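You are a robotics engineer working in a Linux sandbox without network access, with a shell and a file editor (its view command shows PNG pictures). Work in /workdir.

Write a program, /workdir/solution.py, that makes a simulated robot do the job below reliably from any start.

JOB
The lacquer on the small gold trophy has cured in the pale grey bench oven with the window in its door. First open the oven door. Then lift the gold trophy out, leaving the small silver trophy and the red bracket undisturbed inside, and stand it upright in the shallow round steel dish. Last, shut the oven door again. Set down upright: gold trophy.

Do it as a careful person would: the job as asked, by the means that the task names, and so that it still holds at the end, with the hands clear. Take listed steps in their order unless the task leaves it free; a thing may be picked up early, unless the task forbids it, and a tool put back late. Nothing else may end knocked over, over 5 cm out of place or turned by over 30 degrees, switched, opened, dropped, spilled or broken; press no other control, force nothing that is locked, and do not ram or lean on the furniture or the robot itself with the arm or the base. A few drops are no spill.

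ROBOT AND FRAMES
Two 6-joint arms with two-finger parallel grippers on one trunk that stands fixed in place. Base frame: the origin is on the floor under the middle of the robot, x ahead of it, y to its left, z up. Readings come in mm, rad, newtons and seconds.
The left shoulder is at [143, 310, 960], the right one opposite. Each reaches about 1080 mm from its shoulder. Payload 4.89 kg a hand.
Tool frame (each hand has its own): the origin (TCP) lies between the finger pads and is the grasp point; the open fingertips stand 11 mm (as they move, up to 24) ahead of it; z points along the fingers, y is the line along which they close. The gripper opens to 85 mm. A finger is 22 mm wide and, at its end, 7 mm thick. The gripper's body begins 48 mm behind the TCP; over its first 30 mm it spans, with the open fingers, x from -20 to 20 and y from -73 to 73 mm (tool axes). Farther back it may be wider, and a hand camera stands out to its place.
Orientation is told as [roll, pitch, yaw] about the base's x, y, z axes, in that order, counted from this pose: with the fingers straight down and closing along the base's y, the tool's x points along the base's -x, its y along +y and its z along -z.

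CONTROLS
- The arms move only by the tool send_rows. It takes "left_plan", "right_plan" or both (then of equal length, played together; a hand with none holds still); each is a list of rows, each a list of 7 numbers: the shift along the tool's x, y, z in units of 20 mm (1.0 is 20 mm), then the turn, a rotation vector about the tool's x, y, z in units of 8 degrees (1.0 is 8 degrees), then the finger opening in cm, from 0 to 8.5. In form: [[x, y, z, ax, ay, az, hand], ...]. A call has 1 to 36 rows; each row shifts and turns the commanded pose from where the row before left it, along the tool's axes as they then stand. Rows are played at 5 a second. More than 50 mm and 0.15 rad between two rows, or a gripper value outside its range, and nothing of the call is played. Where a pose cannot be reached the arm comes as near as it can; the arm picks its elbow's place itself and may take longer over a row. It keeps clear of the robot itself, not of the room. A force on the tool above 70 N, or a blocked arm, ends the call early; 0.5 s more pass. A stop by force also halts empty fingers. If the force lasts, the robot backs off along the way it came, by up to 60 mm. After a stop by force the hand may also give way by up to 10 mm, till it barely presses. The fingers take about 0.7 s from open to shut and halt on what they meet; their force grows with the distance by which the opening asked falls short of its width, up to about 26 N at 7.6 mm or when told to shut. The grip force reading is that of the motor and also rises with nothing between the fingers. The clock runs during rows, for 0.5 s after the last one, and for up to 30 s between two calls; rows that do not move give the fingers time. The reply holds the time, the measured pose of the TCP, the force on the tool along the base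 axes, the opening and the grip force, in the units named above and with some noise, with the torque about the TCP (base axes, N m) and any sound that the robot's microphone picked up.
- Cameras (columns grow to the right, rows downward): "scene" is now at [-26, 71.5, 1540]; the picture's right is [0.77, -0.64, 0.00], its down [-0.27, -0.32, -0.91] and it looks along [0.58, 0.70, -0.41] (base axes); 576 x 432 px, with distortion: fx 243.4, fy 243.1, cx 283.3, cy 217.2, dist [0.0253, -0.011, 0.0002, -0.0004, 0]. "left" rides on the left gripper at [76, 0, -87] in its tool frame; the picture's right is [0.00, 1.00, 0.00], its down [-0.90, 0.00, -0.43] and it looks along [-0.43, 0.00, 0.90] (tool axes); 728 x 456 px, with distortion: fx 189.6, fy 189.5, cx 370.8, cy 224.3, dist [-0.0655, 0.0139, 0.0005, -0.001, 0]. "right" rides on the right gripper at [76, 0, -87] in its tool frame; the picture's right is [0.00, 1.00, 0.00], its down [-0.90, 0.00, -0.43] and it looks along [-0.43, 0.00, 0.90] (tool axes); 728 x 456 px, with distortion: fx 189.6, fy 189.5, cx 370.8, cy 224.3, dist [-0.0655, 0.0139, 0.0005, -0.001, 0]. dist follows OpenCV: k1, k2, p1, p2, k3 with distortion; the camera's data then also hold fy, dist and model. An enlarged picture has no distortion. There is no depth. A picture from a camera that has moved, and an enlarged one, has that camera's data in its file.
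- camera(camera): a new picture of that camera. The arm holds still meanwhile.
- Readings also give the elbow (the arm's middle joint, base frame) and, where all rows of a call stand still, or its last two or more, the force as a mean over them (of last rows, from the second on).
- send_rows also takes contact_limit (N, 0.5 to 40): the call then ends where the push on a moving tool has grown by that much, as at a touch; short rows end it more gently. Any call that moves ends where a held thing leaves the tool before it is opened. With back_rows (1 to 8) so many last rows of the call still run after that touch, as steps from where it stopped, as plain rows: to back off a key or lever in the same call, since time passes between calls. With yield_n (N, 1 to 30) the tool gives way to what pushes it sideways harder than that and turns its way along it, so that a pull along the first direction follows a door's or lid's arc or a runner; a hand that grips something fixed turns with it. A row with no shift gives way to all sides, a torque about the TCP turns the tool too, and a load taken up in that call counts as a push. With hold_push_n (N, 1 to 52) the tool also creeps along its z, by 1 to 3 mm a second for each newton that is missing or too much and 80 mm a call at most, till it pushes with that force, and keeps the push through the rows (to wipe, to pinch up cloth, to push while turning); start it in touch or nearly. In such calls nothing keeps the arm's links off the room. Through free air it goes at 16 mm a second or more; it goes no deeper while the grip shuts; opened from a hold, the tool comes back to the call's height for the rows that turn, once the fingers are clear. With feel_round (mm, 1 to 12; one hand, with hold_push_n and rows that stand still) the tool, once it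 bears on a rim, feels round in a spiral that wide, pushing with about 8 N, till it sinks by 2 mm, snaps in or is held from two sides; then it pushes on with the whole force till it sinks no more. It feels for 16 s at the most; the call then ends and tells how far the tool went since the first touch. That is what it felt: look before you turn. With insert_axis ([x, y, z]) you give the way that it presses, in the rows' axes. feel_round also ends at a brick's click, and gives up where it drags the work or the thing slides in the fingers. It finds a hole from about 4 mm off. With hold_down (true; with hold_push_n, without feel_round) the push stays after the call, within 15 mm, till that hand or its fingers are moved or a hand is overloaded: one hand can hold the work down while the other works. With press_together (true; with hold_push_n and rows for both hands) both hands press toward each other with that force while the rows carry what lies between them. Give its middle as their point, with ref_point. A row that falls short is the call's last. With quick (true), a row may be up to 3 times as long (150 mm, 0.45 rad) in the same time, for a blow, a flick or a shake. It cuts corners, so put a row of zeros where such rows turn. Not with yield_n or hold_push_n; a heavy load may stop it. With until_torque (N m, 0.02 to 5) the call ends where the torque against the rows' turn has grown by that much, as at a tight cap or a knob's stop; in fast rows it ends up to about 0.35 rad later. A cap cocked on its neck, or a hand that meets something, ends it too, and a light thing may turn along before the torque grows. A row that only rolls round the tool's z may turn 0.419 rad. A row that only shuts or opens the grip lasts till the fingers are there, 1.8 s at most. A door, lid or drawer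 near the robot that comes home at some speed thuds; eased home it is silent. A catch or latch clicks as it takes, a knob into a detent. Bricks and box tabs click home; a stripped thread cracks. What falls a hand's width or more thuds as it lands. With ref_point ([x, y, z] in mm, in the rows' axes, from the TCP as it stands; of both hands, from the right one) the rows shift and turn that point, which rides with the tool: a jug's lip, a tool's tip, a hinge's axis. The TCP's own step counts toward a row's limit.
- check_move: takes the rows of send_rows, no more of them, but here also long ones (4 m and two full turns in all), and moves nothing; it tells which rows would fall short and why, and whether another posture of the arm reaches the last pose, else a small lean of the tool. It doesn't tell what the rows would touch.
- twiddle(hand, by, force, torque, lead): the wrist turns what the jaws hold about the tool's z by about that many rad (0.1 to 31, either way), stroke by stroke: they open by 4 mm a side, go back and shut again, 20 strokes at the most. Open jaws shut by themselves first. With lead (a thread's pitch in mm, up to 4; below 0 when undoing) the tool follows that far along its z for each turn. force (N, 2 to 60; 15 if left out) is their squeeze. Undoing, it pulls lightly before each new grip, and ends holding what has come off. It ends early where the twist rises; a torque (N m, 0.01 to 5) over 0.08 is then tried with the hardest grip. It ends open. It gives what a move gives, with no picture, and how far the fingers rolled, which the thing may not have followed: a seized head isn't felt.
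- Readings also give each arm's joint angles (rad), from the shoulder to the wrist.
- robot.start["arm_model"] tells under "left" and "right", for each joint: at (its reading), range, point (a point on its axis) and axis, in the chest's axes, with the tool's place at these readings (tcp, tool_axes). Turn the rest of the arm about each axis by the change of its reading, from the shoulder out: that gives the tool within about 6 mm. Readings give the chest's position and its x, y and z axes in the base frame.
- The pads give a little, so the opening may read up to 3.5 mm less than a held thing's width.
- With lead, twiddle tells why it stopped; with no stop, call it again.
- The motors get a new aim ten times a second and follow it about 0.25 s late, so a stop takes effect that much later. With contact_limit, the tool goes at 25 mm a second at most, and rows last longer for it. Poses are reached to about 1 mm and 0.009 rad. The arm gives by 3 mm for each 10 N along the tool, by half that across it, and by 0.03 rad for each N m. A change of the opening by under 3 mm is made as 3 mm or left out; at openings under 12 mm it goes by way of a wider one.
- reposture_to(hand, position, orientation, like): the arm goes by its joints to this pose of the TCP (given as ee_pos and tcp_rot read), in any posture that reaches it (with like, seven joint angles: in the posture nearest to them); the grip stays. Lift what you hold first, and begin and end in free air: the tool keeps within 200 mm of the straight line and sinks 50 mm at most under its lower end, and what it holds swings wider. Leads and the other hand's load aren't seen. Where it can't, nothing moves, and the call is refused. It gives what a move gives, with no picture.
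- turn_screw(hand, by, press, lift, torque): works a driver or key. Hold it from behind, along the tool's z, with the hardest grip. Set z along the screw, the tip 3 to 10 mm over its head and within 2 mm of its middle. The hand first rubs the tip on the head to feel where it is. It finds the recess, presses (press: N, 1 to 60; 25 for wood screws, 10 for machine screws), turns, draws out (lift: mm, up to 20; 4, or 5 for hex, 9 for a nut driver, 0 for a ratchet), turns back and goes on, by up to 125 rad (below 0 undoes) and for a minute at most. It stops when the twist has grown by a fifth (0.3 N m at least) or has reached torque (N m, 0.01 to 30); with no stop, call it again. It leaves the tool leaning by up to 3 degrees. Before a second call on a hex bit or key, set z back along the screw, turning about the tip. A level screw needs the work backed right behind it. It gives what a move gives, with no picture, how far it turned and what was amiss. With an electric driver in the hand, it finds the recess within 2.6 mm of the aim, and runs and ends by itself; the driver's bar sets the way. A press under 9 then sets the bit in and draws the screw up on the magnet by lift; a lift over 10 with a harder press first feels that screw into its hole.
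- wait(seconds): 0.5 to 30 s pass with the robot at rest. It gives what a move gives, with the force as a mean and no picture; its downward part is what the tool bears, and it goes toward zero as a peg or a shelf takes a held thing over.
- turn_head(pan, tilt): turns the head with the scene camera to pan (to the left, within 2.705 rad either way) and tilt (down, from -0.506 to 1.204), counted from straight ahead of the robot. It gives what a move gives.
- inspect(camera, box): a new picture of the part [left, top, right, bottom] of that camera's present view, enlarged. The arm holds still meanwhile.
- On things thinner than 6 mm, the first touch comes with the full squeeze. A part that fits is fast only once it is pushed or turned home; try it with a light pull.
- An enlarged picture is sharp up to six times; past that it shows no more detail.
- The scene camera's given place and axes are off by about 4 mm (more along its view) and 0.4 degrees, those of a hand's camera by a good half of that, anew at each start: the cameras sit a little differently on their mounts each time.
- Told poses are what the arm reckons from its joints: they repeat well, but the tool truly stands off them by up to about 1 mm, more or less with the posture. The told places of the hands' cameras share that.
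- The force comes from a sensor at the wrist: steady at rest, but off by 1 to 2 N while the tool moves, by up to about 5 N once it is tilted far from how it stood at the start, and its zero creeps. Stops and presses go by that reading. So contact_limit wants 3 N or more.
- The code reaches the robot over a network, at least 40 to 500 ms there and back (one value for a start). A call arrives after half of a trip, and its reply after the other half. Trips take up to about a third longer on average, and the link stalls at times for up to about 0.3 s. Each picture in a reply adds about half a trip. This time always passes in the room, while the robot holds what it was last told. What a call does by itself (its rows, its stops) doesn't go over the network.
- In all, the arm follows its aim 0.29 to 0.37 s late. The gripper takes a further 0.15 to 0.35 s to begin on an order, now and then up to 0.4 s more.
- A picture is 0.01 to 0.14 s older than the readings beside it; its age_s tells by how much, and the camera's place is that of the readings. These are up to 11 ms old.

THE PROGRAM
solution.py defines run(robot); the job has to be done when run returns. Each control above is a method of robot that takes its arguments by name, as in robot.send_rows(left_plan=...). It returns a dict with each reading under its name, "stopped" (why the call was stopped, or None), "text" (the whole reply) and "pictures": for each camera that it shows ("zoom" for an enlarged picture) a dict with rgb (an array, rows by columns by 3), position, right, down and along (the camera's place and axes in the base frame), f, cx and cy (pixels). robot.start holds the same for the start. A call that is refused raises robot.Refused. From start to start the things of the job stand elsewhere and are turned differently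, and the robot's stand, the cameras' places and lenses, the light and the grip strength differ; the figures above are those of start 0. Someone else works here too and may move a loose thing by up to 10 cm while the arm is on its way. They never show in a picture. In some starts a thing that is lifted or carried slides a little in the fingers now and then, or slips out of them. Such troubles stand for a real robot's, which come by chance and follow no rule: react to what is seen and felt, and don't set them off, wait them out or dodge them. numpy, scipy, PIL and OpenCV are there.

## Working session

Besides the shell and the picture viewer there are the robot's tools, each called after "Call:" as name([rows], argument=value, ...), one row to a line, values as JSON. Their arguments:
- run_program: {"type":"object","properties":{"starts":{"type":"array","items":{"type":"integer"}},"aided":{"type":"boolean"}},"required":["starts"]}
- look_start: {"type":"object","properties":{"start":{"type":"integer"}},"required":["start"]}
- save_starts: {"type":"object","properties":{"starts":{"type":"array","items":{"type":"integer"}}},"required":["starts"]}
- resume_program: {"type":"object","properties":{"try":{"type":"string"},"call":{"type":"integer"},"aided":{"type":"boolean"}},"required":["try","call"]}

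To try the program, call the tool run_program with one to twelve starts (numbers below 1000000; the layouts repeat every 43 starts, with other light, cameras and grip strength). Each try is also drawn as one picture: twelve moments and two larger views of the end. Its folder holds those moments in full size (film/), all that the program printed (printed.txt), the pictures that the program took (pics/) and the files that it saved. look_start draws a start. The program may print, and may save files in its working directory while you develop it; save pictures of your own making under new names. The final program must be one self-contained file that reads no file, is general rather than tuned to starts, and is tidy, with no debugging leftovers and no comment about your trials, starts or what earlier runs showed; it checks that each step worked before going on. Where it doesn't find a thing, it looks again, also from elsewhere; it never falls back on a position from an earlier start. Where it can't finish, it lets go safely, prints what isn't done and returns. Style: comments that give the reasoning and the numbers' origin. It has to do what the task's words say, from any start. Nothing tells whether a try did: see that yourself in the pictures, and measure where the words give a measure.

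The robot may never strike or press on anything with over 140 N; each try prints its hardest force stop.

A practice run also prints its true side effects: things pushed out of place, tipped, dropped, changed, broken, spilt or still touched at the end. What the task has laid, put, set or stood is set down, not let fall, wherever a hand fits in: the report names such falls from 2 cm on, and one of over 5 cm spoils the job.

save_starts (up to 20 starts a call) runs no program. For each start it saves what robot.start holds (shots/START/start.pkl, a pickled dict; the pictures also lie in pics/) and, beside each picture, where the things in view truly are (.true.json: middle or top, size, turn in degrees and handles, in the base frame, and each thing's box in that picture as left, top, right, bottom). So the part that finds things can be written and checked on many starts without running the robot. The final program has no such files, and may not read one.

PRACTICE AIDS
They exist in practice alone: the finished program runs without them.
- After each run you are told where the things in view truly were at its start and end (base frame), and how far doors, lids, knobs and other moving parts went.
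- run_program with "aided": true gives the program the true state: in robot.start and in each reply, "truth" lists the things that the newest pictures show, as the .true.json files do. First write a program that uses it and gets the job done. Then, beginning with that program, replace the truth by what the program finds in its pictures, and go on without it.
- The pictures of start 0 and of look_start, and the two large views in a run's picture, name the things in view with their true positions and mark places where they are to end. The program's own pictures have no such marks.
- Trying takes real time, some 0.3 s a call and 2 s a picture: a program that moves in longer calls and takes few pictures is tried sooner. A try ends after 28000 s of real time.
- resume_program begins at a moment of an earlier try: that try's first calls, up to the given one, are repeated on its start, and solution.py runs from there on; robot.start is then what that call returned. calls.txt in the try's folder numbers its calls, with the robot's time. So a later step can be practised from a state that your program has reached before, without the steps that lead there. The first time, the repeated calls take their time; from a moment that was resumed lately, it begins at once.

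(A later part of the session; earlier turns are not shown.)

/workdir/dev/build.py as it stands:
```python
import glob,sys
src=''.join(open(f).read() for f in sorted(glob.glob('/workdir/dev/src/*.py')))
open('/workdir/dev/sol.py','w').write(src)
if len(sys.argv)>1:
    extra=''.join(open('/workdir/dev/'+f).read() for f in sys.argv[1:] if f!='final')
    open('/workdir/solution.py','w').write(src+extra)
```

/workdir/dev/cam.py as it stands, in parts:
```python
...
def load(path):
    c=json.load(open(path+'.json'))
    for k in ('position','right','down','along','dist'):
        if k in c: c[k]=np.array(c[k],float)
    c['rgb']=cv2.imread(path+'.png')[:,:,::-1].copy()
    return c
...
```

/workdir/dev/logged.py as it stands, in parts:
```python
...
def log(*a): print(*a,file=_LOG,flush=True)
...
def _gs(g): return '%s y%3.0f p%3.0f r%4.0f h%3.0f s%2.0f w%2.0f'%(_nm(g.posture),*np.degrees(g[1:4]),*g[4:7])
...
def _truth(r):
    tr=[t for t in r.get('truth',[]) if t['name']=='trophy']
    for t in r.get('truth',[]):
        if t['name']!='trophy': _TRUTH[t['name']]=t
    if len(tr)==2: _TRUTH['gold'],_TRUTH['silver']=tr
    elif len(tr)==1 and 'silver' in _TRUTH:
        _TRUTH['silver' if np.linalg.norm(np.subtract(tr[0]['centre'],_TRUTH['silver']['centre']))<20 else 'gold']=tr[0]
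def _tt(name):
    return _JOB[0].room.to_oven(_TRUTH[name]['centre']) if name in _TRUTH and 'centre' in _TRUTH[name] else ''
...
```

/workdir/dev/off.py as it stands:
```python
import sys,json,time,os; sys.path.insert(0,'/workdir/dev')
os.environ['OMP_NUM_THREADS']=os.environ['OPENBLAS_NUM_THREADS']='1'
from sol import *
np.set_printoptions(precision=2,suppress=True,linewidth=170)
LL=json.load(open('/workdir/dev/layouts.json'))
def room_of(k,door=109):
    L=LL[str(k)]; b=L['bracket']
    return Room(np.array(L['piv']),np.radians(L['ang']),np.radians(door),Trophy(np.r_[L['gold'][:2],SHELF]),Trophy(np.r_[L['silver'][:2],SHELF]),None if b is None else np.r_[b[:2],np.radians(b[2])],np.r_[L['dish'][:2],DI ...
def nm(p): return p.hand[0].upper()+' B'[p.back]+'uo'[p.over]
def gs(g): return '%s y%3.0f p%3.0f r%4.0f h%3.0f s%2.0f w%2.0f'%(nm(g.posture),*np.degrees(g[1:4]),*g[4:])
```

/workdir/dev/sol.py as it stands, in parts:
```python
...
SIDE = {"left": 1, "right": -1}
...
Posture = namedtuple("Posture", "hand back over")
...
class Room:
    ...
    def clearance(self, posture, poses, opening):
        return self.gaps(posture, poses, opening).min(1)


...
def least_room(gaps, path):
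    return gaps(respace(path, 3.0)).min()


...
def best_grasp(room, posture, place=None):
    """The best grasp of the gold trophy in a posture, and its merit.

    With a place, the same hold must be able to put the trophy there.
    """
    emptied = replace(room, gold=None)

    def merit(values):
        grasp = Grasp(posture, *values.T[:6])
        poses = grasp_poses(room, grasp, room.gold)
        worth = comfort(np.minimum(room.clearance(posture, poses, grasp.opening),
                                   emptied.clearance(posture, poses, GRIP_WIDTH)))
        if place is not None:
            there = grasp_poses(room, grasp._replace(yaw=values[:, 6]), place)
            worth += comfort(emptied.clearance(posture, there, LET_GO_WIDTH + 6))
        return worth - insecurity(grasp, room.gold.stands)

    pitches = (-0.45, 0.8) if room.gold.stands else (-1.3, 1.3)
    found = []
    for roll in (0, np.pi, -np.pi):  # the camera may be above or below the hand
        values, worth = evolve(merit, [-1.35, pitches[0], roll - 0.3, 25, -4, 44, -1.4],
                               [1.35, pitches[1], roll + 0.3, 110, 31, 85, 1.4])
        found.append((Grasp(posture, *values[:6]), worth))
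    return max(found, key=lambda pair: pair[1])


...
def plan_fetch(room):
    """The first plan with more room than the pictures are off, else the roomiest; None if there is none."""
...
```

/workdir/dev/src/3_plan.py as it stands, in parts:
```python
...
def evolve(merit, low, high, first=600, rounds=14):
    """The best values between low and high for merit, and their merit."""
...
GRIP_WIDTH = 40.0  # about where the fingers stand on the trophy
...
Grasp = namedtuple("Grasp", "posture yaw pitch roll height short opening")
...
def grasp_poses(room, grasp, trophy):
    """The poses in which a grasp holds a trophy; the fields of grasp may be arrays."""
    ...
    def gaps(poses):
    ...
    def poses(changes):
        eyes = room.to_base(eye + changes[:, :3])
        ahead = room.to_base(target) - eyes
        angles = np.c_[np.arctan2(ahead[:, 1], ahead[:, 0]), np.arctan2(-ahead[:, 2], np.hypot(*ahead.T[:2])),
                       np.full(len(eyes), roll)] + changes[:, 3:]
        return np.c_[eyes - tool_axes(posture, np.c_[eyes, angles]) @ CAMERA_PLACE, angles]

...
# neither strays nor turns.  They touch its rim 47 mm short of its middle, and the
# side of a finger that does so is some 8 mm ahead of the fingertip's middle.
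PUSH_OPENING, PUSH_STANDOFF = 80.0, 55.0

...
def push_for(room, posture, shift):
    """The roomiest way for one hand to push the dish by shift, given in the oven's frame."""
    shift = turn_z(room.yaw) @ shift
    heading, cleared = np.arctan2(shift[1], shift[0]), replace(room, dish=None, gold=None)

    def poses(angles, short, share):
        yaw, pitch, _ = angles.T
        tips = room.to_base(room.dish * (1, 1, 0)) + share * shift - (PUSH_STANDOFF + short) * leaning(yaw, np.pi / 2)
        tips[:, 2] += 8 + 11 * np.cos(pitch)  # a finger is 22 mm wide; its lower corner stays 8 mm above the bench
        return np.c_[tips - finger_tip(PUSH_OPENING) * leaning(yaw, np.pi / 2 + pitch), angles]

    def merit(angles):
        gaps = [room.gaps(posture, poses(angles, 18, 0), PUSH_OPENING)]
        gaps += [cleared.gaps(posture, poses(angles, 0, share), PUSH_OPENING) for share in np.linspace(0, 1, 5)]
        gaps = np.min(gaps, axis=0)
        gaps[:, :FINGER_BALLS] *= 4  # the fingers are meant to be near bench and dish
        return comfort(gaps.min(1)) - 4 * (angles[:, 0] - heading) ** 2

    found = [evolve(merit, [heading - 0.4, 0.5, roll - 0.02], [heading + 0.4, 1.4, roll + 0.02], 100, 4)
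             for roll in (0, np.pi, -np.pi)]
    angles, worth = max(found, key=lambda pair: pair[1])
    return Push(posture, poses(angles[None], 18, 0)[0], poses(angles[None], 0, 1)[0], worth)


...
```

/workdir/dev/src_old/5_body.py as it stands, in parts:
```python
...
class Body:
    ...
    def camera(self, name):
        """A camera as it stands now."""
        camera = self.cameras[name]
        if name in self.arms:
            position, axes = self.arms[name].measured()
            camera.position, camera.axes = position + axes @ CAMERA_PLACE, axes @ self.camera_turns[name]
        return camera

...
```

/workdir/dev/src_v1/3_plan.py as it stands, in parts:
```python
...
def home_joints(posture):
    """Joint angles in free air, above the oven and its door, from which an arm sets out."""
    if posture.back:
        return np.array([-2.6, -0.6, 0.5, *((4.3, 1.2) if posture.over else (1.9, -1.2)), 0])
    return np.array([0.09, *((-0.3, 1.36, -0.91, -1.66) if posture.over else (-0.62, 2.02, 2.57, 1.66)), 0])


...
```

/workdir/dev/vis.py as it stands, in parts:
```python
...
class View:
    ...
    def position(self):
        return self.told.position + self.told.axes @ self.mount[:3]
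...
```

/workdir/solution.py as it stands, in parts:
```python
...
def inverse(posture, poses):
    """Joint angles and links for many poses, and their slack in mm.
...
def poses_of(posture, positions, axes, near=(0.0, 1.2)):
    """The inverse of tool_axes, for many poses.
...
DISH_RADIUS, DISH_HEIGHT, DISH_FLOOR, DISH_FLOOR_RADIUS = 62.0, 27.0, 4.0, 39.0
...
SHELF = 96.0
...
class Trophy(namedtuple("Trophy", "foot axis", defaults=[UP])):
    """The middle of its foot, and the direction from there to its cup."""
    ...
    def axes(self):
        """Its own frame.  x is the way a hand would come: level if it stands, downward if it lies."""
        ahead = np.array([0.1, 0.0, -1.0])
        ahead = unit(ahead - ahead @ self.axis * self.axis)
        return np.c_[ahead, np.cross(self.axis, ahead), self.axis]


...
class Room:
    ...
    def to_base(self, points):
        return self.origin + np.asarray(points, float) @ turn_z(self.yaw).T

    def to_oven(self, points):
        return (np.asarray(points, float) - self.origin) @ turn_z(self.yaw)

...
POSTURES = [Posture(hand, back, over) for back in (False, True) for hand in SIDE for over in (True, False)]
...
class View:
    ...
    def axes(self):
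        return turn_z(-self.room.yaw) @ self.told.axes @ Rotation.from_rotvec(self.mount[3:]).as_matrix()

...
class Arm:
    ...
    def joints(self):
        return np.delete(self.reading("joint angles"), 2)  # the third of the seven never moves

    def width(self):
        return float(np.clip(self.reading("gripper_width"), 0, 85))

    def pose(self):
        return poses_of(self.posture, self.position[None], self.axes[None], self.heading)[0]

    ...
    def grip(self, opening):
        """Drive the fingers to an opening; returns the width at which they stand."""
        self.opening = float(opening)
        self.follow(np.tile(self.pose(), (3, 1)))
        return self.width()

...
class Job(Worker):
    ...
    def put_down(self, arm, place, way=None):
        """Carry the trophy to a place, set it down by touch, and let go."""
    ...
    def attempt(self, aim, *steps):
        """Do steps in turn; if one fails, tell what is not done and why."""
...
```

```bash
cd /workdir; python3 - <<'E'
p='dev/src/3_plan.py'; s=open(p).read()
s=s.replace("side of a finger that does so is some 8 mm ahead","side of a finger that does so is some 5 mm ahead").replace("80.0, 55.0","80.0, 52.0").replace("poses(angles, 18, 0)","poses(angles, 21, 0)").replace("poses(angles[None], 18, 0)","poses(angles[None], 21, 0)")
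open(p,'w').write(s)
E
python3 dev/build.py; cat > dev/r5.py <<'E'
from off import *
k=int(sys.argv[1])
room=room_of(k); room.parked={h:home_joints(Posture(h,False,False)) for h in SIDE}
emptied=replace(room,gold=None)
posture=Posture('right',True,False)
roll0=float(sys.argv[2])*np.pi
def what(room,P,w,i):
    out=[]
    for name,kw in (('gold',dict(gold=None)),('silver',dict(silver=None)),('bracket',dict(bracket=None))):
        if replace(room,**kw).gaps(posture,P,w)[0,i]>room.gaps(posture,P,w)[0,i]+1e-3: return name
    return 'fix'
for rl in (0.05,0.2,0.35):
  for sl in (18,25,31):
    def merit(v):
        g=Grasp(posture,*v.T[:6]); P=grasp_poses(room,g,room.gold)
        return np.minimum(room.clearance(posture,P,g.opening),emptied.clearance(posture,P,GRIP_WIDTH))
    best=[evolve(merit,[-1.,-0.2,roll0-rl,15,sl-6,40],[0.5,0.7,roll0+rl,114,sl,70],800,25) for rep in range(3)]
    v,m=max(best,key=lambda p:p[1]); g=Grasp(posture,*v); P=grasp_poses(room,g,room.gold)
    G=room.gaps(posture,P,g.opening)[0]
    o=np.argsort(G)[:6]
    print(k,gs(g),'%.1f'%m,' '.join('%d:%s:%.0f'%(i,what(room,P,g.opening,i),G[i]) for i in o),flush=True)
E
ulimit -v 1400000; python3 dev/r5.py 36 0 > /tmp/a.txt & python3 dev/r5.py 21 1 > /tmp/b.txt; wait; cat /tmp/a.txt /tmp/b.txt
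```

```text
36 RBu y-23 p 16 r  -1 h 96 s18 w40 -5.4 23:fix:-5 39:silver:-5 145:fix:-5 21:fix:-4 27:fix:-4 69:fix:-4
36 RBu y-24 p 15 r  -2 h100 s25 w40 -1.7 23:fix:-2 68:fix:-2 39:silver:-2 145:fix:-1 21:fix:-1 0:gold:-1
36 RBu y-24 p 13 r  -3 h103 s31 w40 1.2 23:fix:1 39:silver:1 0:gold:1 145:fix:2 68:fix:2 1:gold:2
36 RBu y-23 p 17 r  -8 h 93 s18 w40 -4.9 21:fix:-5 23:fix:-5 145:fix:-5 39:silver:-4 69:fix:-4 3:gold:-3
36 RBu y-24 p 15 r  -8 h 98 s25 w40 -1.4 39:silver:-1 21:fix:-1 2:gold:-1 0:gold:-1 145:fix:-1 23:fix:-1
36 RBu y-24 p 13 r  -6 h102 s31 w40 1.4 0:gold:1 68:fix:1 39:silver:1 23:fix:2 145:fix:2 21:fix:2
36 RBu y-24 p 18 r -20 h 88 s18 w40 -4.7 21:fix:-5 0:gold:-5 7:gold:-5 39:silver:-4 3:gold:-4 145:fix:-4
36 RBu y-24 p 15 r  -7 h 99 s25 w40 -1.5 21:fix:-2 145:fix:-1 23:fix:-1 0:gold:-1 2:gold:-1 39:silver:-1
36 RBu y-24 p 13 r  -6 h102 s31 w40 1.4 0:gold:1 39:silver:1 23:fix:2 21:fix:2 68:fix:2 1:gold:2
21 RBu y 20 p 18 r 178 h 15 s18 w60 -38.5 145:fix:-39 67:fix:-38 152:fix:-36 68:fix:-32 66:fix:-27 34:fix:-23
21 RBu y 16 p 11 r 177 h 19 s25 w49 -28.2 67:fix:-28 152:fix:-28 145:fix:-28 34:fix:-20 32:fix:-19 66:fix:-18
21 RBu y 15 p  7 r 177 h 27 s31 w56 -22.9 67:fix:-23 152:fix:-23 145:fix:-23 34:fix:-21 109:fix:-21 32:fix:-20
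21 RBu y 20 p 19 r 169 h 15 s18 w63 -38.5 145:fix:-39 67:fix:-38 68:fix:-32 66:fix:-27 34:fix:-22 65:fix:-20
21 RBu y 14 p 19 r 171 h 15 s25 w53 -17.3 67:fix:-17 145:fix:-17 34:fix:-15 152:fix:-15 32:fix:-13 68:fix:-12
21 RBu y  9 p 17 r 169 h 15 s31 w40 -9.2 34:fix:-9 152:fix:-9 145:fix:-9 32:fix:-6 33:silver:-5 35:silver:-3
21 RBu y 20 p 18 r 176 h 15 s18 w40 -38.5 145:fix:-39 67:fix:-38 68:fix:-32 152:fix:-27 66:fix:-27 34:fix:-21
21 RBu y 14 p 19 r 161 h 15 s25 w70 -17.2 67:fix:-17 145:fix:-17 34:fix:-14 68:fix:-12 30:fix:-10 32:fix:-9
21 RBu y 10 p 20 r 160 h 15 s31 w40 -7.1 145:fix:-7 34:fix:-7 33:silver:-3 32:fix:-2 67:fix:-2 0:gold:-1
```

```bash
cd /workdir; grep -h "PLAN" runs/*/log.txt | grep -e " s2[0-9]" -e " s3[0-9]" | cut -c1-110 | sort | uniq | head -20; sed -i 's/\[-1.35, pitches\[0\], roll - 0.3, 25, -4, 44, -1.4\]/[-1.35, pitches[0], roll - 0.3, 25, -4, GRIP_WIDTH, -1.4]/' dev/src/3_plan.py; python3 dev/build.py; cat > dev/r6.py <<'E'
from off import *
import sol
k=int(sys.argv[1]); sol.RANDOM=np.random.default_rng(int(sys.argv[2]))
room=room_of(k); room.parked={h:home_joints(Posture(h,False,False)) for h in SIDE}
_o=sol.grasp_options
def go(room):
    for g,pl in _o(room):
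        print('option',gs(g),'%.1f'%room.clearance(g.posture,grasp_poses(room,g,room.gold),g.opening)[0],flush=True)
        def gen():
            for p in pl:
                print('  place',p.foot,flush=True); yield p
        yield g,gen()
sol.grasp_options=go
_f=sol.find_path
def fp(gaps,a,b,*r):
    t=time.time(); p=_f(gaps,a,b,*r); print('   path ends',gaps(np.array([a,b])).min(1),None if p is None else '%.1f'%least_room(gaps,p),'%.0fs'%(time.time()-t),flush=True); return p
sol.find_path=fp
t0=time.time(); p=plan_fetch(room); print(k,p and (gs(p.grasp),p.place.foot,p.room),'%.0fs'%(time.time()-t0))
E
ulimit -v 1400000; timeout 560 python3 dev/r6.py 36 0 > /tmp/a.txt & timeout 560 python3 dev/r6.py 36 1 > /tmp/b.txt; wait; cat /tmp/a.txt /tmp/b.txt
```

```text
    plan_fetch PLAN L u y 35 p 20 r 178 h 60 s27 w70 [ -65.2 -623.5    4. ] 21.1s
    plan_fetch PLAN R u y 51 p 23 r  -0 h101 s21 w49 [  13.4 -673.4    4. ] 28.2s
    plan_fetch PLAN R u y 51 p 24 r  -3 h 99 s22 w50 [  12.9 -673.6    4. ] 25.1s
    plan_fetch PLAN RBu y 35 p 18 r-176 h 31 s31 w62 [  60. -290.   96.] 35.9s
    plan_fetch PLAN RBu y 36 p 17 r-176 h 32 s31 w50 [ -70. -290.    0.] 36.7s
PLAN RBu y 20 p 19 r-178 h 53 s22 w66 [  60. -270.   96.]
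option RBu y-24 p 13 r  -4 h103 s31 w40 1.1
   path ends [110.1    1.06] 1.1 5s
  place [  60. -270.   96.]
   path ends [4.71 9.12] 4.7 1s
option RBu y-24 p 13 r  -3 h103 s31 w40 1.2
   path ends [110.1    1.24] 1.2 4s
  place [  60. -270.   96.]
   path ends [3.58 9.07] 3.6 1s
36 ('RBu y-24 p 13 r  -3 h103 s31 w40', array([  60., -270.,   96.]), np.float64(1.24346923828125)) 41s
option RBu y-24 p 13 r  -0 h104 s31 w40 1.1
   path ends [110.1    1.06] 1.1 5s
  place [  60. -270.   96.]
   path ends [3.06 9.1 ] 3.1 1s
option RBu y-24 p 13 r  -5 h102 s31 w41 0.9
   path ends [110.1    0.94] 0.9 4s
  place [  60. -270.   96.]
   path ends [3.44 9.07] 3.4 1s
36 ('RBu y-24 p 13 r  -0 h104 s31 w40', array([  60., -270.,   96.]), np.float64(1.055694580078125)) 42s
```

```bash
cd /workdir; python3 dev/build.py logged.py
```

```text
(no output)
```

Call:
run_program(starts=[36,79], aided=true)

```text
start 36: the program ran to its end; ended at 391 s after 100 calls; force stops 0; side effects: none; picture: runs/045_start36/film.png
truly, at the start (base frame, mm): curing oven door middle [815.0, 29.0, 1074.0], turned to 0.0 degrees (shut 0.0, open 110.0); steel parts dish middle [691.0, -495.0, 913.0], turned -115.0 degrees; trophy middle [954.0, -80.0, 1048.0], turned 140.0 degrees; powdered bracket middle [956.0, 94.0, 1018.0], turned 12.0 degrees; curing oven heat dial middle [818.0, -225.0, 1100.0], turned to 0.0 degrees (shut 0.0, open 90.0)
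truly, at the end (base frame, mm): curing oven door middle [815.0, 29.0, 1074.0], turned to 0.0 degrees (shut 0.0, open 110.0); trophy middle [1061.0, -97.0, 1048.0], turned -71.0 degrees; steel parts dish middle [691.0, -495.0, 913.0], turned -115.0 degrees; trophy middle [953.0, -82.0, 1048.0], turned 138.0 degrees; powdered bracket middle [956.0, 94.0, 1018.0], turned 12.0 degrees
truly, parts that move: curing oven door turns from 0 (shut) to 110 (open) degrees: 0 at the start, 0 to 109 on the way, 0 at the end; curing oven heat dial turns from 0 (shut) to 90 (open) degrees: 0 at the start, 0 to 0 on the way, 0 at the end; curing oven start button slides from 0 (shut) to 5 (open) mm: -0 at the start, -0 to -0 on the way, -0 at the end; curing oven stop button slides from 0 (shut) to 5 (open) mm: -0 at the start, -0 to -0 on the way, -0 at the end; curing oven fan turns from 0 (shut) to 360 (open) degrees: 0 at the start, 0 to 0 on the way, 0 at the end; wing nuts drawer slides from 0 (shut) to 115 (open) mm: -0 at the start, -0 to -0 on the way, -0 at the end; axle nuts drawer slides from 0 (shut) to 115 (open) mm: 0 at the start, 0 to 0 on the way, 0 at the end; dome nuts drawer slides from 0 (shut) to 115 (open) mm: 0 at the start, 0 to 0 on the way, 0 at the end
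Looking again: the fingers did not close on the gold trophy.
NOT DONE: standing the gold trophy in the dish, because no hand can reach the gold trophy without disturbing something.

start 79: the program ran to its end; ended at 200 s after 50 calls; force stops 0; side effects: none; picture: runs/045_start79/film.png
truly, at the start (base frame, mm): curing oven door middle [815.0, 30.0, 1074.0], turned to 0.0 degrees (shut 0.0, open 110.0); trophy middle [1050.0, -93.0, 1048.0], turned -67.0 degrees; steel parts dish middle [691.0, -495.0, 913.0], turned -115.0 degrees; trophy middle [954.0, -80.0, 1048.0], turned 140.0 degrees; powdered bracket middle [956.0, 94.0, 1018.0], turned 13.0 degrees; curing oven heat dial middle [818.0, -225.0, 1100.0], turned to 0.0 degrees (shut 0.0, open 90.0)
truly, at the end (base frame, mm): curing oven door middle [815.0, 30.0, 1074.0], turned to 0.0 degrees (shut 0.0, open 110.0); trophy middle [1050.0, -93.0, 1048.0], turned -67.0 degrees; steel parts dish middle [691.0, -495.0, 913.0], turned -115.0 degrees; trophy middle [954.0, -80.0, 1048.0], turned 140.0 degrees; powdered bracket middle [956.0, 94.0, 1018.0], turned 13.0 degrees
truly, parts that move: curing oven door turns from 0 (shut) to 110 (open) degrees: 0 at the start, 0 to 109.5 on the way, 0 at the end; curing oven heat dial turns from 0 (shut) to 90 (open) degrees: 0 at the start, 0 to 0 on the way, 0 at the end; curing oven start button slides from 0 (shut) to 5 (open) mm: -0 at the start, -0 to -0 on the way, -0 at the end; curing oven stop button slides from 0 (shut) to 5 (open) mm: -0 at the start, -0 to -0 on the way, -0 at the end
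NOT DONE: standing the gold trophy in the dish, because no hand can reach the gold trophy without disturbing something.
```

```bash
cd /workdir; grep -e "survey cpu" runs/045_start79/log.txt | cut -c1-200; sed -n '/survey cpu/,/TROUBLE/p' runs/045_start36/log.txt | grep -v -e "^>" -e " repo " -e spot_ | cut -c1-170 | head -40; grep -n "look right" runs/045_start36/log.txt | tail -12; ls runs/045_start36/pics | grep png | tr '\n' ' '
```

```text
< survey cpu 6s True gold [ 248.9 -303.4   96. ] true mid [ 246.1 -304.4  147.7] silver [ 149.8 -290.4   96. ] [ 150.1 -291.3  147.7] bracket [ 153.7 -116.3    0.2]
< survey cpu 6s True gold [ 248.8 -301.9   96. ] true mid [ 247.5 -304.4  149. ] silver [ 148.3 -290.    96. ] [ 151.5 -291.3  149. ] bracket [ 151.5 -116.8    6.5]
  #40 look scene [276, 206, 468, 350]
< find_dish cpu 0s None dish [-114.1 -702.8    4. ] [array([-111.7, -706.2,   14. ])]
OPTION RBu y-23 p 13 r  -5 h103 s31 w40
    find_path ends [110.1   1.2] [147  23] n106 room 1.2 3.9s
    find_path ends [3.9 9.1] [154 159] n66 room 3.9 0.6s
OPTION RBu y-23 p 14 r  -6 h101 s31 w41
    find_path ends [110.1   1.1] [147  39] n99 room 1.1 3.8s
    find_path ends [3.8 9.1] [154 156] n65 room 3.8 0.8s
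    plan_fetch PLAN RBu y-23 p 13 r  -5 h103 s31 w40 [  60. -270.   96.] 36.1s
  #50 183s r send n3  [-177.7 -549.9  798.6] F [-3.0, 2.2, 0.3] w 40.4  
    find_path ends [110.1   1.2] [147  23] n80 room 1.2 2.8s
  #51 192s r send n26  [  -2.  -226.2  190.5] F [0.0, -1.5, -0.7] w 40.4  
  #52 look right [250, 0, 728, 299]
    fit_trophy [ 147.2 -287.2   96. ] plain 0.22 0.1s
  #53 look right [301, 98, 635, 307]
    fit_trophy [ 240.3 -299.9   96. ] plain 0.55 0.0s
    fit_trophy [ 247.1 -303.3   96. ] plain 0.34 0.2s
<< check_gold cpu 0s None gold [ 247.1 -303.3   96. ] true mid [ 247.5 -304.4  149. ]
    find_path ends [32.3 -0.2] [148  23] n59 room -0.2 2.4s
  #54 200s r send n16  [ 179.  -177.7  202.3] F [-1.5, 1.6, -0.4] w 40.4  
  #55 look right [0, 0, 654, 409]
    fit_trophy [ 245.2 -303.    96. ] plain 0.52 0.0s
    fit_trophy [ 244.  -301.9   96. ] plain 0.39 0.2s
<< check_gold cpu 0s None gold [ 244.  -301.9   96. ] true mid [ 247.5 -304.4  149. ]
    find_path ends [22.8  1.2] [148  23] n48 room 1.2 1.7s
  #56 208s r send n20  [ 172.9 -256.1  225.6] F [-2.1, 2.2, -1.0] w 40.4  
  #57 look right [0, 0, 728, 456]
    fit_trophy [ 239.8 -300.5   96. ] plain 0.24 0.0s
    fit_trophy [ 243.9 -301.8   96. ] plain 0.38 0.3s
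<< check_gold cpu 0s None gold [ 243.9 -301.8   96. ] true mid [ 247.5 -304.4  149. ]
    find_path ends [19.   1.3] [47  0] n34 room 1.3 1.6s
  #58 216s r send n26  [ 202.  -276.5  217. ] F [-1.4, 1.7, -0.7] w 40.4  
  #59 219s r send n7 cl9 [ 216.3 -290.6  205.9] F [-0.7, 1.1, -0.4] w 40.4  
  #60 221s r send n3  [ 216.3 -290.4  206.4] F [-1.0, 1.2, 0.8] w 0.0  
  #61 223s r send n3  [ 216.4 -290.1  205.7] F [-1.0, 1.4, 0.0] w 40.0  
< pick_up TROUBLE the fingers did not close on the gold trophy
< survey cpu 11s True gold [ 257.2 -305.9   96. ] true mid [ 258.3 -308.3  148.9] silver [ 147.8 -291.4   96. ] [ 150.3 -293.3  148.9] bracket [ 150.7 -116.8    6.5]
  #90 look scene [276, 206, 468, 350]
< find_dish cpu 0s None dish [-114.  -702.7    4. ] [array([-111.8, -706.2,   13.9])]
61:  #33 look right [18, 0, 728, 444]
62:  #34 look right [181, 1, 540, 226]
65:  #36 look right [0, 0, 728, 456]
66:  #37 look right [186, 0, 545, 224]
102:  #52 look right [250, 0, 728, 299]
105:  #53 look right [301, 98, 635, 307]
112:  #55 look right [0, 0, 654, 409]
119:  #57 look right [0, 0, 728, 456]
156:  #83 look right [34, 0, 728, 434]
157:  #84 look right [188, 0, 543, 222]
160:  #86 look right [0, 0, 728, 456]
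161:  #87 look right [180, 0, 537, 223]
000_left.png 000_right.png 000_scene.png 006_zoom.png 008_zoom.png 009_zoom.png 010_zoom.png 013_zoom.png 016_zoom.png 018_zoom.png 023_zoom.png 034_zoom.png 037_zoom.png 038_zoom.png 041_zoom.png 042_zoom.png 046_zoom.png 047_zoom.png 050_zoom.png 051_zoom.png 053_zoom.png 054_zoom.png 070_zoom.png 071_zoom.png 074_zoom.png 077_zoom.png 100_zoom.png 101_zoom.png 104_zoom.png 105_zoom.png 108_zoom.png 109_zoom.png 112_zoom.png 113_zoom.png 115_zoom.png 116_zoom.png 120_zoom.png 128_zoom.png 
```

```bash
cd /workdir; cat > dev/mk_resume.py <<'E'
"""usage: mk_resume.py layout mode  -> solution.py that takes up the job in mid-run (practice only)"""
import sys,json,subprocess
subprocess.run([sys.executable,'/workdir/dev/build.py','logged.py'])
L=json.load(open('/workdir/dev/layouts.json'))[sys.argv[1]]
open('/workdir/solution.py','a').write('''

_L=%r; _MODE=%r
class _Late(dict): pass
def run(robot):
    st=dict(robot.start); st['pictures']={c:robot.camera(camera=c)['pictures'][c] for c in ('scene','left','right')}
    class R:
        start=st; Refused=robot.Refused
        def __getattr__(s,n): return getattr(robot,n)
    job=Job(R()); r=job.room; b=_L['bracket']
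    r.origin,r.yaw,r.door=np.array(_L['piv']),np.radians(_L['ang']),np.radians(109)
    r.silver=Trophy(np.r_[_L['silver'][:2],SHELF]); r.bracket=np.r_[b[:2],np.radians(b[2])]; r.dish=np.r_[_L['dish'][:2],DISH_FLOOR]
    for hand,arm in job.arms.items():
        arm.heading=(0,0.4)
        def err(p):
            return np.abs(inverse(p,poses_of(p,arm.position[None],arm.axes[None],arm.heading))[0][0]-arm.joints()).max()
        arm.posture=min([p for p in POSTURES if p.hand==hand],key=err); arm.opening=arm.width()
    arm=min(job.arms.values(),key=lambda a:a.position[2]); x,y,_=r.to_oven(arm.position)
    try:
        if _MODE=='slipped':
            arm.grip(0); r.gold=Trophy(np.array([x,y,0.]))
        else:
            arm.opening=0.; r.gold=Trophy(np.r_[_L['gold'][:2],SHELF]); p=arm.pose()
            d=r.to_base(r.gold.foot+[0,0,8])-p[:3]; z=arm.axes[:,2]; s=d[:2]@z[:2]/(z[:2]@z[:2])
            arm.taken=arm.hold=Grasp(arm.posture,p[3]-r.yaw,p[4],p[5],s*z[2]-d[2],s,85.)
            log('HOLD',_gs(arm.hold))
            try:
                job.put_down(arm,Trophy(r.dish)); log('NO SLIP'); return
            except Trouble as t:
                q=robot.wait(seconds=1); q=robot.camera(camera='scene'); _truth(q); log('AFTER',_tt('gold'),r.to_oven(arm.position))
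                if _MODE=='carry': return
        job.attempt('a',job.move_trophy); job.attempt('b',job.let_go,job.shut_door,job.park_both)
    except Exception:
        log(_tb.format_exc()); raise
'''%(L,sys.argv[2]))
E
python3 dev/mk_resume.py 41 slipped
```

```text
(no output)
```

Call:
resume_program(try="039_start41", call=58, aided=true)

```text
start 41: the program ran to its end; ended at 1072 s after 330 calls; force stops 0; side effects: trophy tipped; picture: runs/046_start41/film.png
truly, at the start (base frame, mm): curing oven door middle [765.0, 29.0, 1074.0], turned to 0.0 degrees (shut 0.0, open 110.0); trophy middle [859.0, 23.0, 1048.0], turned -126.0 degrees; steel parts dish middle [854.0, -436.0, 913.0], turned -164.0 degrees; trophy middle [983.0, -74.0, 1048.0], turned 91.0 degrees; powdered bracket middle [847.0, 126.0, 1018.0], turned -80.0 degrees; curing oven heat dial middle [768.0, -225.0, 1100.0], turned to 0.0 degrees (shut 0.0, open 90.0)
truly, at the end (base frame, mm): curing oven door middle [579.0, 256.0, 1074.0], turned to 108.8 degrees (shut 0.0, open 110.0); trophy middle [681.0, -80.0, 919.0], turned 88.0 degrees; steel parts dish middle [854.0, -436.0, 913.0], turned -164.0 degrees; trophy middle [983.0, -74.0, 1048.0], turned 91.0 degrees; powdered bracket middle [847.0, 126.0, 1018.0], turned -80.0 degrees; curing oven heat dial middle [768.0, -225.0, 1100.0], turned to 0.0 degrees (shut 0.0, open 90.0)
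truly, parts that move: curing oven door turns from 0 (shut) to 110 (open) degrees: 0 at the start, 0 to 108.8 on the way, 108.8 at the end; curing oven heat dial turns from 0 (shut) to 90 (open) degrees: 0 at the start, 0 to 0 on the way, 0 at the end; curing oven start button slides from 0 (shut) to 5 (open) mm: -0 at the start, -0 to -0 on the way, -0 at the end; curing oven stop button slides from 0 (shut) to 5 (open) mm: -0 at the start, -0 to -0 on the way, -0 at the end; curing oven fan turns from 0 (shut) to 360 (open) degrees: 0 at the start, 0 to 0 on the way, 0 at the end; paint shaker start button slides from 0 (shut) to 5 (open) mm: -0 at the start, -0 to -0 on the way, -0 at the end; paint shaker stop button slides from 0 (shut) to 5 (open) mm: -0 at the start, -0 to -0 on the way, -0 at the end
Looking again: the gold trophy is no longer where it was.
Looking again: the gold trophy is no longer where it was.
Looking again: the gold trophy slipped out of the fingers.
Looking again: the gold trophy is no longer where it was.
Looking again: the gold trophy slipped out of the fingers.
Looking again: the gold trophy slipped out of the fingers.
Looking again: the gold trophy is no longer where it was.
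NOT DONE: a, because too many tries went wrong.
NOT DONE: b, because the gold trophy is in the door's way.
```

```bash
cd /workdir; python3 dev/build.py final; grep -e STOP -e PLAN -e TROUBLE -e "search_bench cpu" -e "check_gold cpu" -e "check_hold cpu" -e "release cpu" -e "check_stood cpu" -e "lower cpu" runs/046_start41/log.txt | sed 's/stopped in row \([0-9]*\) ([a-z]* hand): the force on the tool changed.*/touch row \1/; s/stopped in row \([0-9]*\) ([a-z]* hand): the held.*/slip row \1/; s/cpu [0-9]*s//' | cut -c1-175
```

```text
< search_bench  True gold [ -52.7 -265.5    9.5] ax[0.79 -0.10 0.60] true mid [ -11. -270.   43.]
    plan_fetch PLAN R u y  8 p 31 r   0 h 57 s 5 w83 [ 101.8 -650.7    4. ] 11.8s
<< check_gold TROUBLE the gold trophy is no longer where it was
< pick_up TROUBLE the gold trophy is no longer where it was
< search_bench  True gold [ -36.  -267.3    0.5] ax[0.49 -0.08 0.87] true mid [ -11. -270.   43.]
    plan_fetch PLAN R u y 10 p 35 r-180 h 57 s 5 w83 [ 102.  -650.4    4. ] 8.0s
<< check_gold  None gold [ -39.7 -266.8    2.6] ax[0.56 -0.09 0.82] true mid [ -11. -270.   43.]
<< check_gold TROUBLE the gold trophy is no longer where it was
< pick_up TROUBLE the gold trophy is no longer where it was
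< search_bench  True gold [ -42.7 -260.     7.7] ax[0.60 -0.16 0.79] true mid [ -11. -270.   43.]
    plan_fetch PLAN R u y 17 p 33 r   0 h 57 s 5 w84 [ 102. -651.    4.] 8.1s
<< check_gold  None gold [ -45.8 -262.9   10.6] ax[0.66 -0.13 0.74] true mid [ -11. -270.   43.]
<< check_gold  None gold [ -49.3 -262.6   14.6] ax[0.74 -0.13 0.66] true mid [ -11. -270.   43.]
<< check_gold  None gold [ -49.5 -262.6   14.2] ax[0.75 -0.14 0.64] true mid [ -11. -270.   43.]
<< check_hold  R u y 17 p 29 r   2 h 57 s 6 w84 held [ -53.3 -264.7   47.2] ax[0.79 -0.10 0.60] mid [ -12.1 -270.1   78.5] true [ -14. -270.   76.]
  #77 340s r send n36  [ -85.3 -440.2   96.9] F [1.6, -0.6, 1.0] w 0.0 STOP slip row 34
<< carry TROUBLE the gold trophy slipped out of the fingers
< put_down TROUBLE the gold trophy slipped out of the fingers
< search_bench  True gold [ -69.4 -434.4    3.2] ax[0.66 0.71 0.23] true mid [ -42. -394.   19.]
    plan_fetch PLAN R o y  5 p-56 r  -1 h 73 s 8 w56 [-121.9 -560.    16.3] ax[1.00 0.00 0.05] 35.8s
<< check_gold TROUBLE the gold trophy is no longer where it was
< pick_up TROUBLE the gold trophy is no longer where it was
< search_bench  True gold [ -86.6 -426.3   23. ] ax[0.81 0.59 -0.01] true mid [ -42. -394.   19.]
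    plan_fetch PLAN L u y  3 p -5 r   1 h 57 s 8 w56 [ -18.1 -290.    16.3] ax[-1.00 0.00 0.05] 54.7s
<< check_gold  None gold [ -86.5 -426.5   22.9] ax[0.81 0.59 -0.01] true mid [ -42. -394.   19.]
<< check_gold  None gold [ -86.4 -426.5   22.5] ax[0.81 0.59 -0.01] true mid [ -42. -394.   19.]
<< check_gold  None gold [ -86.1 -426.8   22.1] ax[0.81 0.59 -0.01] true mid [ -42. -394.   19.]
<< check_hold  L u y  3 p -3 r   3 h 58 s 7 w56 held [ -85.9 -423.9   52.7] ax[0.78 0.62 0.03] mid [ -45.3 -391.5   54.2] true [ -44. -390.   50.]
<<< check_hold  L u y  3 p -2 r   4 h 61 s11 w56 held [ -14.3 -288.5   45.9] ax[-1.00 -0.02 0.05] mid [ -66.2 -289.3   48.6] true [ -71. -289.   48.]
  #139 545s l send n27 cl3 [ -75.4 -289.7   31.5] F [0.0, -0.2, -3.0] w 36.3 STOP touch row 18
  #142 549s l send n15 cl5 [ -77.  -289.6   31. ] F [0.1, -0.5, -2.7] w 36.3 STOP touch row 5
<< lower  True
<< release  None gold [ -17.5 -289.7   16.8] ax[-1.00 -0.00 0.05] true mid [ -74. -289.   19.]
<< search_bench  True gold [ -23.2 -292.5   14.8] ax[-1.00 0.05 0.01] true mid [ -74. -289.   19.]
< check_stood  None gold [ -23.2 -292.5   14.8] ax[-1.00 0.05 0.01] true mid [ -74. -289.   19.]
    plan_fetch PLAN L u y  0 p  0 r 180 h 62 s11 w83 [ -18.1 -380.    16.3] ax[-1.00 0.00 0.05] 60.2s
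<< check_gold  None gold [ -23.1 -292.5   15. ] ax[-1.00 0.05 0.01] true mid [ -74. -289.   19.]
<< check_gold  None gold [ -23.6 -291.9   17.2] ax[-1.00 0.02 0.01] true mid [ -74. -289.   19.]
<< check_gold  None gold [ -23.7 -292.5   16.6] ax[-1.00 0.03 0.02] true mid [ -74. -289.   19.]
<< check_hold  L u y  0 p -3 r 180 h 61 s 7 w83 held [ -23.5 -292.    55.7] ax[-1.00 0.02 -0.03] mid [ -75.5 -290.7   54. ] true [ -74. -291.   51.]
<<< check_hold  L u y  0 p  1 r 179 h 61 s 6 w83 held [ -18.4 -380.7   45.5] ax[-0.99 0.02 0.12] mid [ -70.  -379.6   51.7] true [ -68. -379.   48.]
<<< check_hold  L u y  0 p -3 r 179 h 61 s 7 w83 held [ -17.6 -379.4   52.2] ax[-1.00 -0.00 -0.02] mid [ -69.6 -379.6   51. ] true [ -68. -379.   48.]
<<< check_hold  L u y  0 p -0 r 181 h 61 s 7 w83 held [ -18.  -378.1   46.3] ax[-0.99 -0.03 0.10] mid [ -69.8 -379.8   51.3] true [ -68. -380.   49.]
  #186 662s l send n28 cl3 [ -77.4 -379.9   30.9] F [0.5, 0.1, -2.6] w 37.5 STOP touch row 14
  #189 667s l send n19 cl5 [ -79.3 -380.3   28. ] F [0.4, 0.4, -1.3] w 37.5 STOP touch row 8
<< lower  True
<< release  None gold [ -18.6 -380.4   18.4] ax[-1.00 0.00 0.05] true mid [ -69. -380.   19.]
<< search_bench  True gold [ -18.4 -382.1   15.8] ax[-1.00 0.03 -0.01] true mid [ -69. -380.   19.]
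< check_stood  None gold [ -18.4 -382.1   15.8] ax[-1.00 0.03 -0.01] true mid [ -69. -380.   19.]
    plan_fetch PLAN L u y  0 p -0 r-180 h 60 s10 w73 [ -18.1 -290.    16.3] ax[-1.00 0.00 0.05] 38.4s
<< check_gold  None gold [ -18.5 -383.1   16.5] ax[-1.00 0.04 -0.01] true mid [ -69. -380.   19.]
<< check_gold  None gold [ -18.8 -382.6   16.3] ax[-1.00 0.02 0.02] true mid [ -69. -380.   19.]
<< check_gold  None gold [ -19.1 -384.1   18.6] ax[-1.00 0.03 0.02] true mid [ -69. -380.   19.]
  #219 756s l send n6  [ -78.1 -382.5   61.7] F [-0.4, 0.4, 9.4] w 0.0 STOP slip row 5
< pick_up TROUBLE the gold trophy slipped out of the fingers
  #221 760s l send n25  [-113.7 -342.4  104.5] F [0.0, -0.3, 0.1] w 0.0 STOP slip row 3
< search_bench  True gold [ -26.  -379.5   16.2] ax[-1.00 0.03 -0.00] true mid [ -77. -378.   19.]
    plan_fetch PLAN L u y  0 p -0 r  -1 h 59 s10 w85 [ -18.1 -290.    16.3] ax[-1.00 0.00 0.05] 42.2s
<< check_gold  None gold [ -25.9 -379.5   15.4] ax[-1.00 0.02 0.01] true mid [ -77. -378.   19.]
<< check_gold  None gold [ -24.9 -379.8   13.6] ax[-1.00 0.02 0.04] true mid [ -77. -378.   19.]
<< check_gold  None gold [ -24.7 -379.7   13.7] ax[-1.00 0.02 0.04] true mid [ -77. -378.   19.]
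<< check_hold  L u y  0 p  2 r  -0 h 65 s13 w85 held [ -22.1 -378.4   41.4] ax[-1.00 -0.00 0.08] mid [ -74.  -378.6   45.5] true [ -88. -378.   19.]
  #251 850s l send n12  [-104.3 -360.9   70.8] F [-0.4, 0.5, -0.1] w 0.0 STOP slip row 4
<< carry TROUBLE the gold trophy slipped out of the fingers
< put_down TROUBLE the gold trophy slipped out of the fingers
< search_bench  True gold [ -42.5 -376.6   15.4] ax[-1.00 0.01 0.01] true mid [ -93. -376.   19.]
    plan_fetch PLAN R o y -0 p 15 r  -1 h 63 s12 w60 [ 101.9 -650.8    4. ] 31.7s
<< check_gold  None gold [ -42.6 -376.6   15.4] ax[-1.00 0.00 0.01] true mid [ -93. -376.   19.]
<< check_gold TROUBLE the gold trophy is no longer where it was
< pick_up TROUBLE the gold trophy is no longer where it was
< search_bench  True gold [ -42.1 -375.8   13.3] ax[-1.00 -0.00 0.02] true mid [ -93. -376.   19.]
    plan_fetch PLAN L u y  0 p  1 r   0 h 61 s11 w80 [ -18.1 -290.    16.3] ax[-1.00 0.00 0.05] 53.0s
<< check_gold  None gold [ -42.2 -376.4   14.5] ax[-1.00 -0.00 0.02] true mid [ -93. -376.   19.]
<< check_gold  None gold [ -41.8 -376.2   14.4] ax[-1.00 -0.01 0.02] true mid [ -93. -376.   19.]
<< check_gold  None gold [ -40.9 -376.3   13.6] ax[-1.00 -0.00 0.03] true mid [ -93. -376.   19.]
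<< check_hold  L u y  0 p  2 r   1 h 62 s 8 w80 held [ -39.6 -374.8   48. ] ax[-1.00 -0.03 0.05] mid [ -91.5 -376.3   50.8] true [ -93. -376.   51.]
<<< check_hold  L u y  0 p  3 r   2 h 58 s 9 w80 held [ -21.9 -288.2   46.2] ax[-1.00 -0.02 0.06] mid [ -73.8 -289.1   49.5] true [ -76. -289.   49.]
  #304 1029s l send n27 cl3 [ -76.2 -290.1   31.6] F [0.1, 0.3, -2.2] w 36.3 STOP touch row 14
  #307 1034s l send n17 cl5 [ -76.1 -290.2   28.6] F [0.4, 0.4, -1.6] w 36.3 STOP touch row 8
<< lower  True
<< release  None gold [ -17.7 -290.2   16.4] ax[-1.00 -0.00 0.05] true mid [ -72. -290.   19.]
<< search_bench  True gold [ -21.2 -292.4   15.1] ax[-1.00 0.04 0.01] true mid [ -72. -290.   19.]
< check_stood  None gold [ -21.2 -292.4   15.1] ax[-1.00 0.04 0.01] true mid [ -72. -290.   19.]
```

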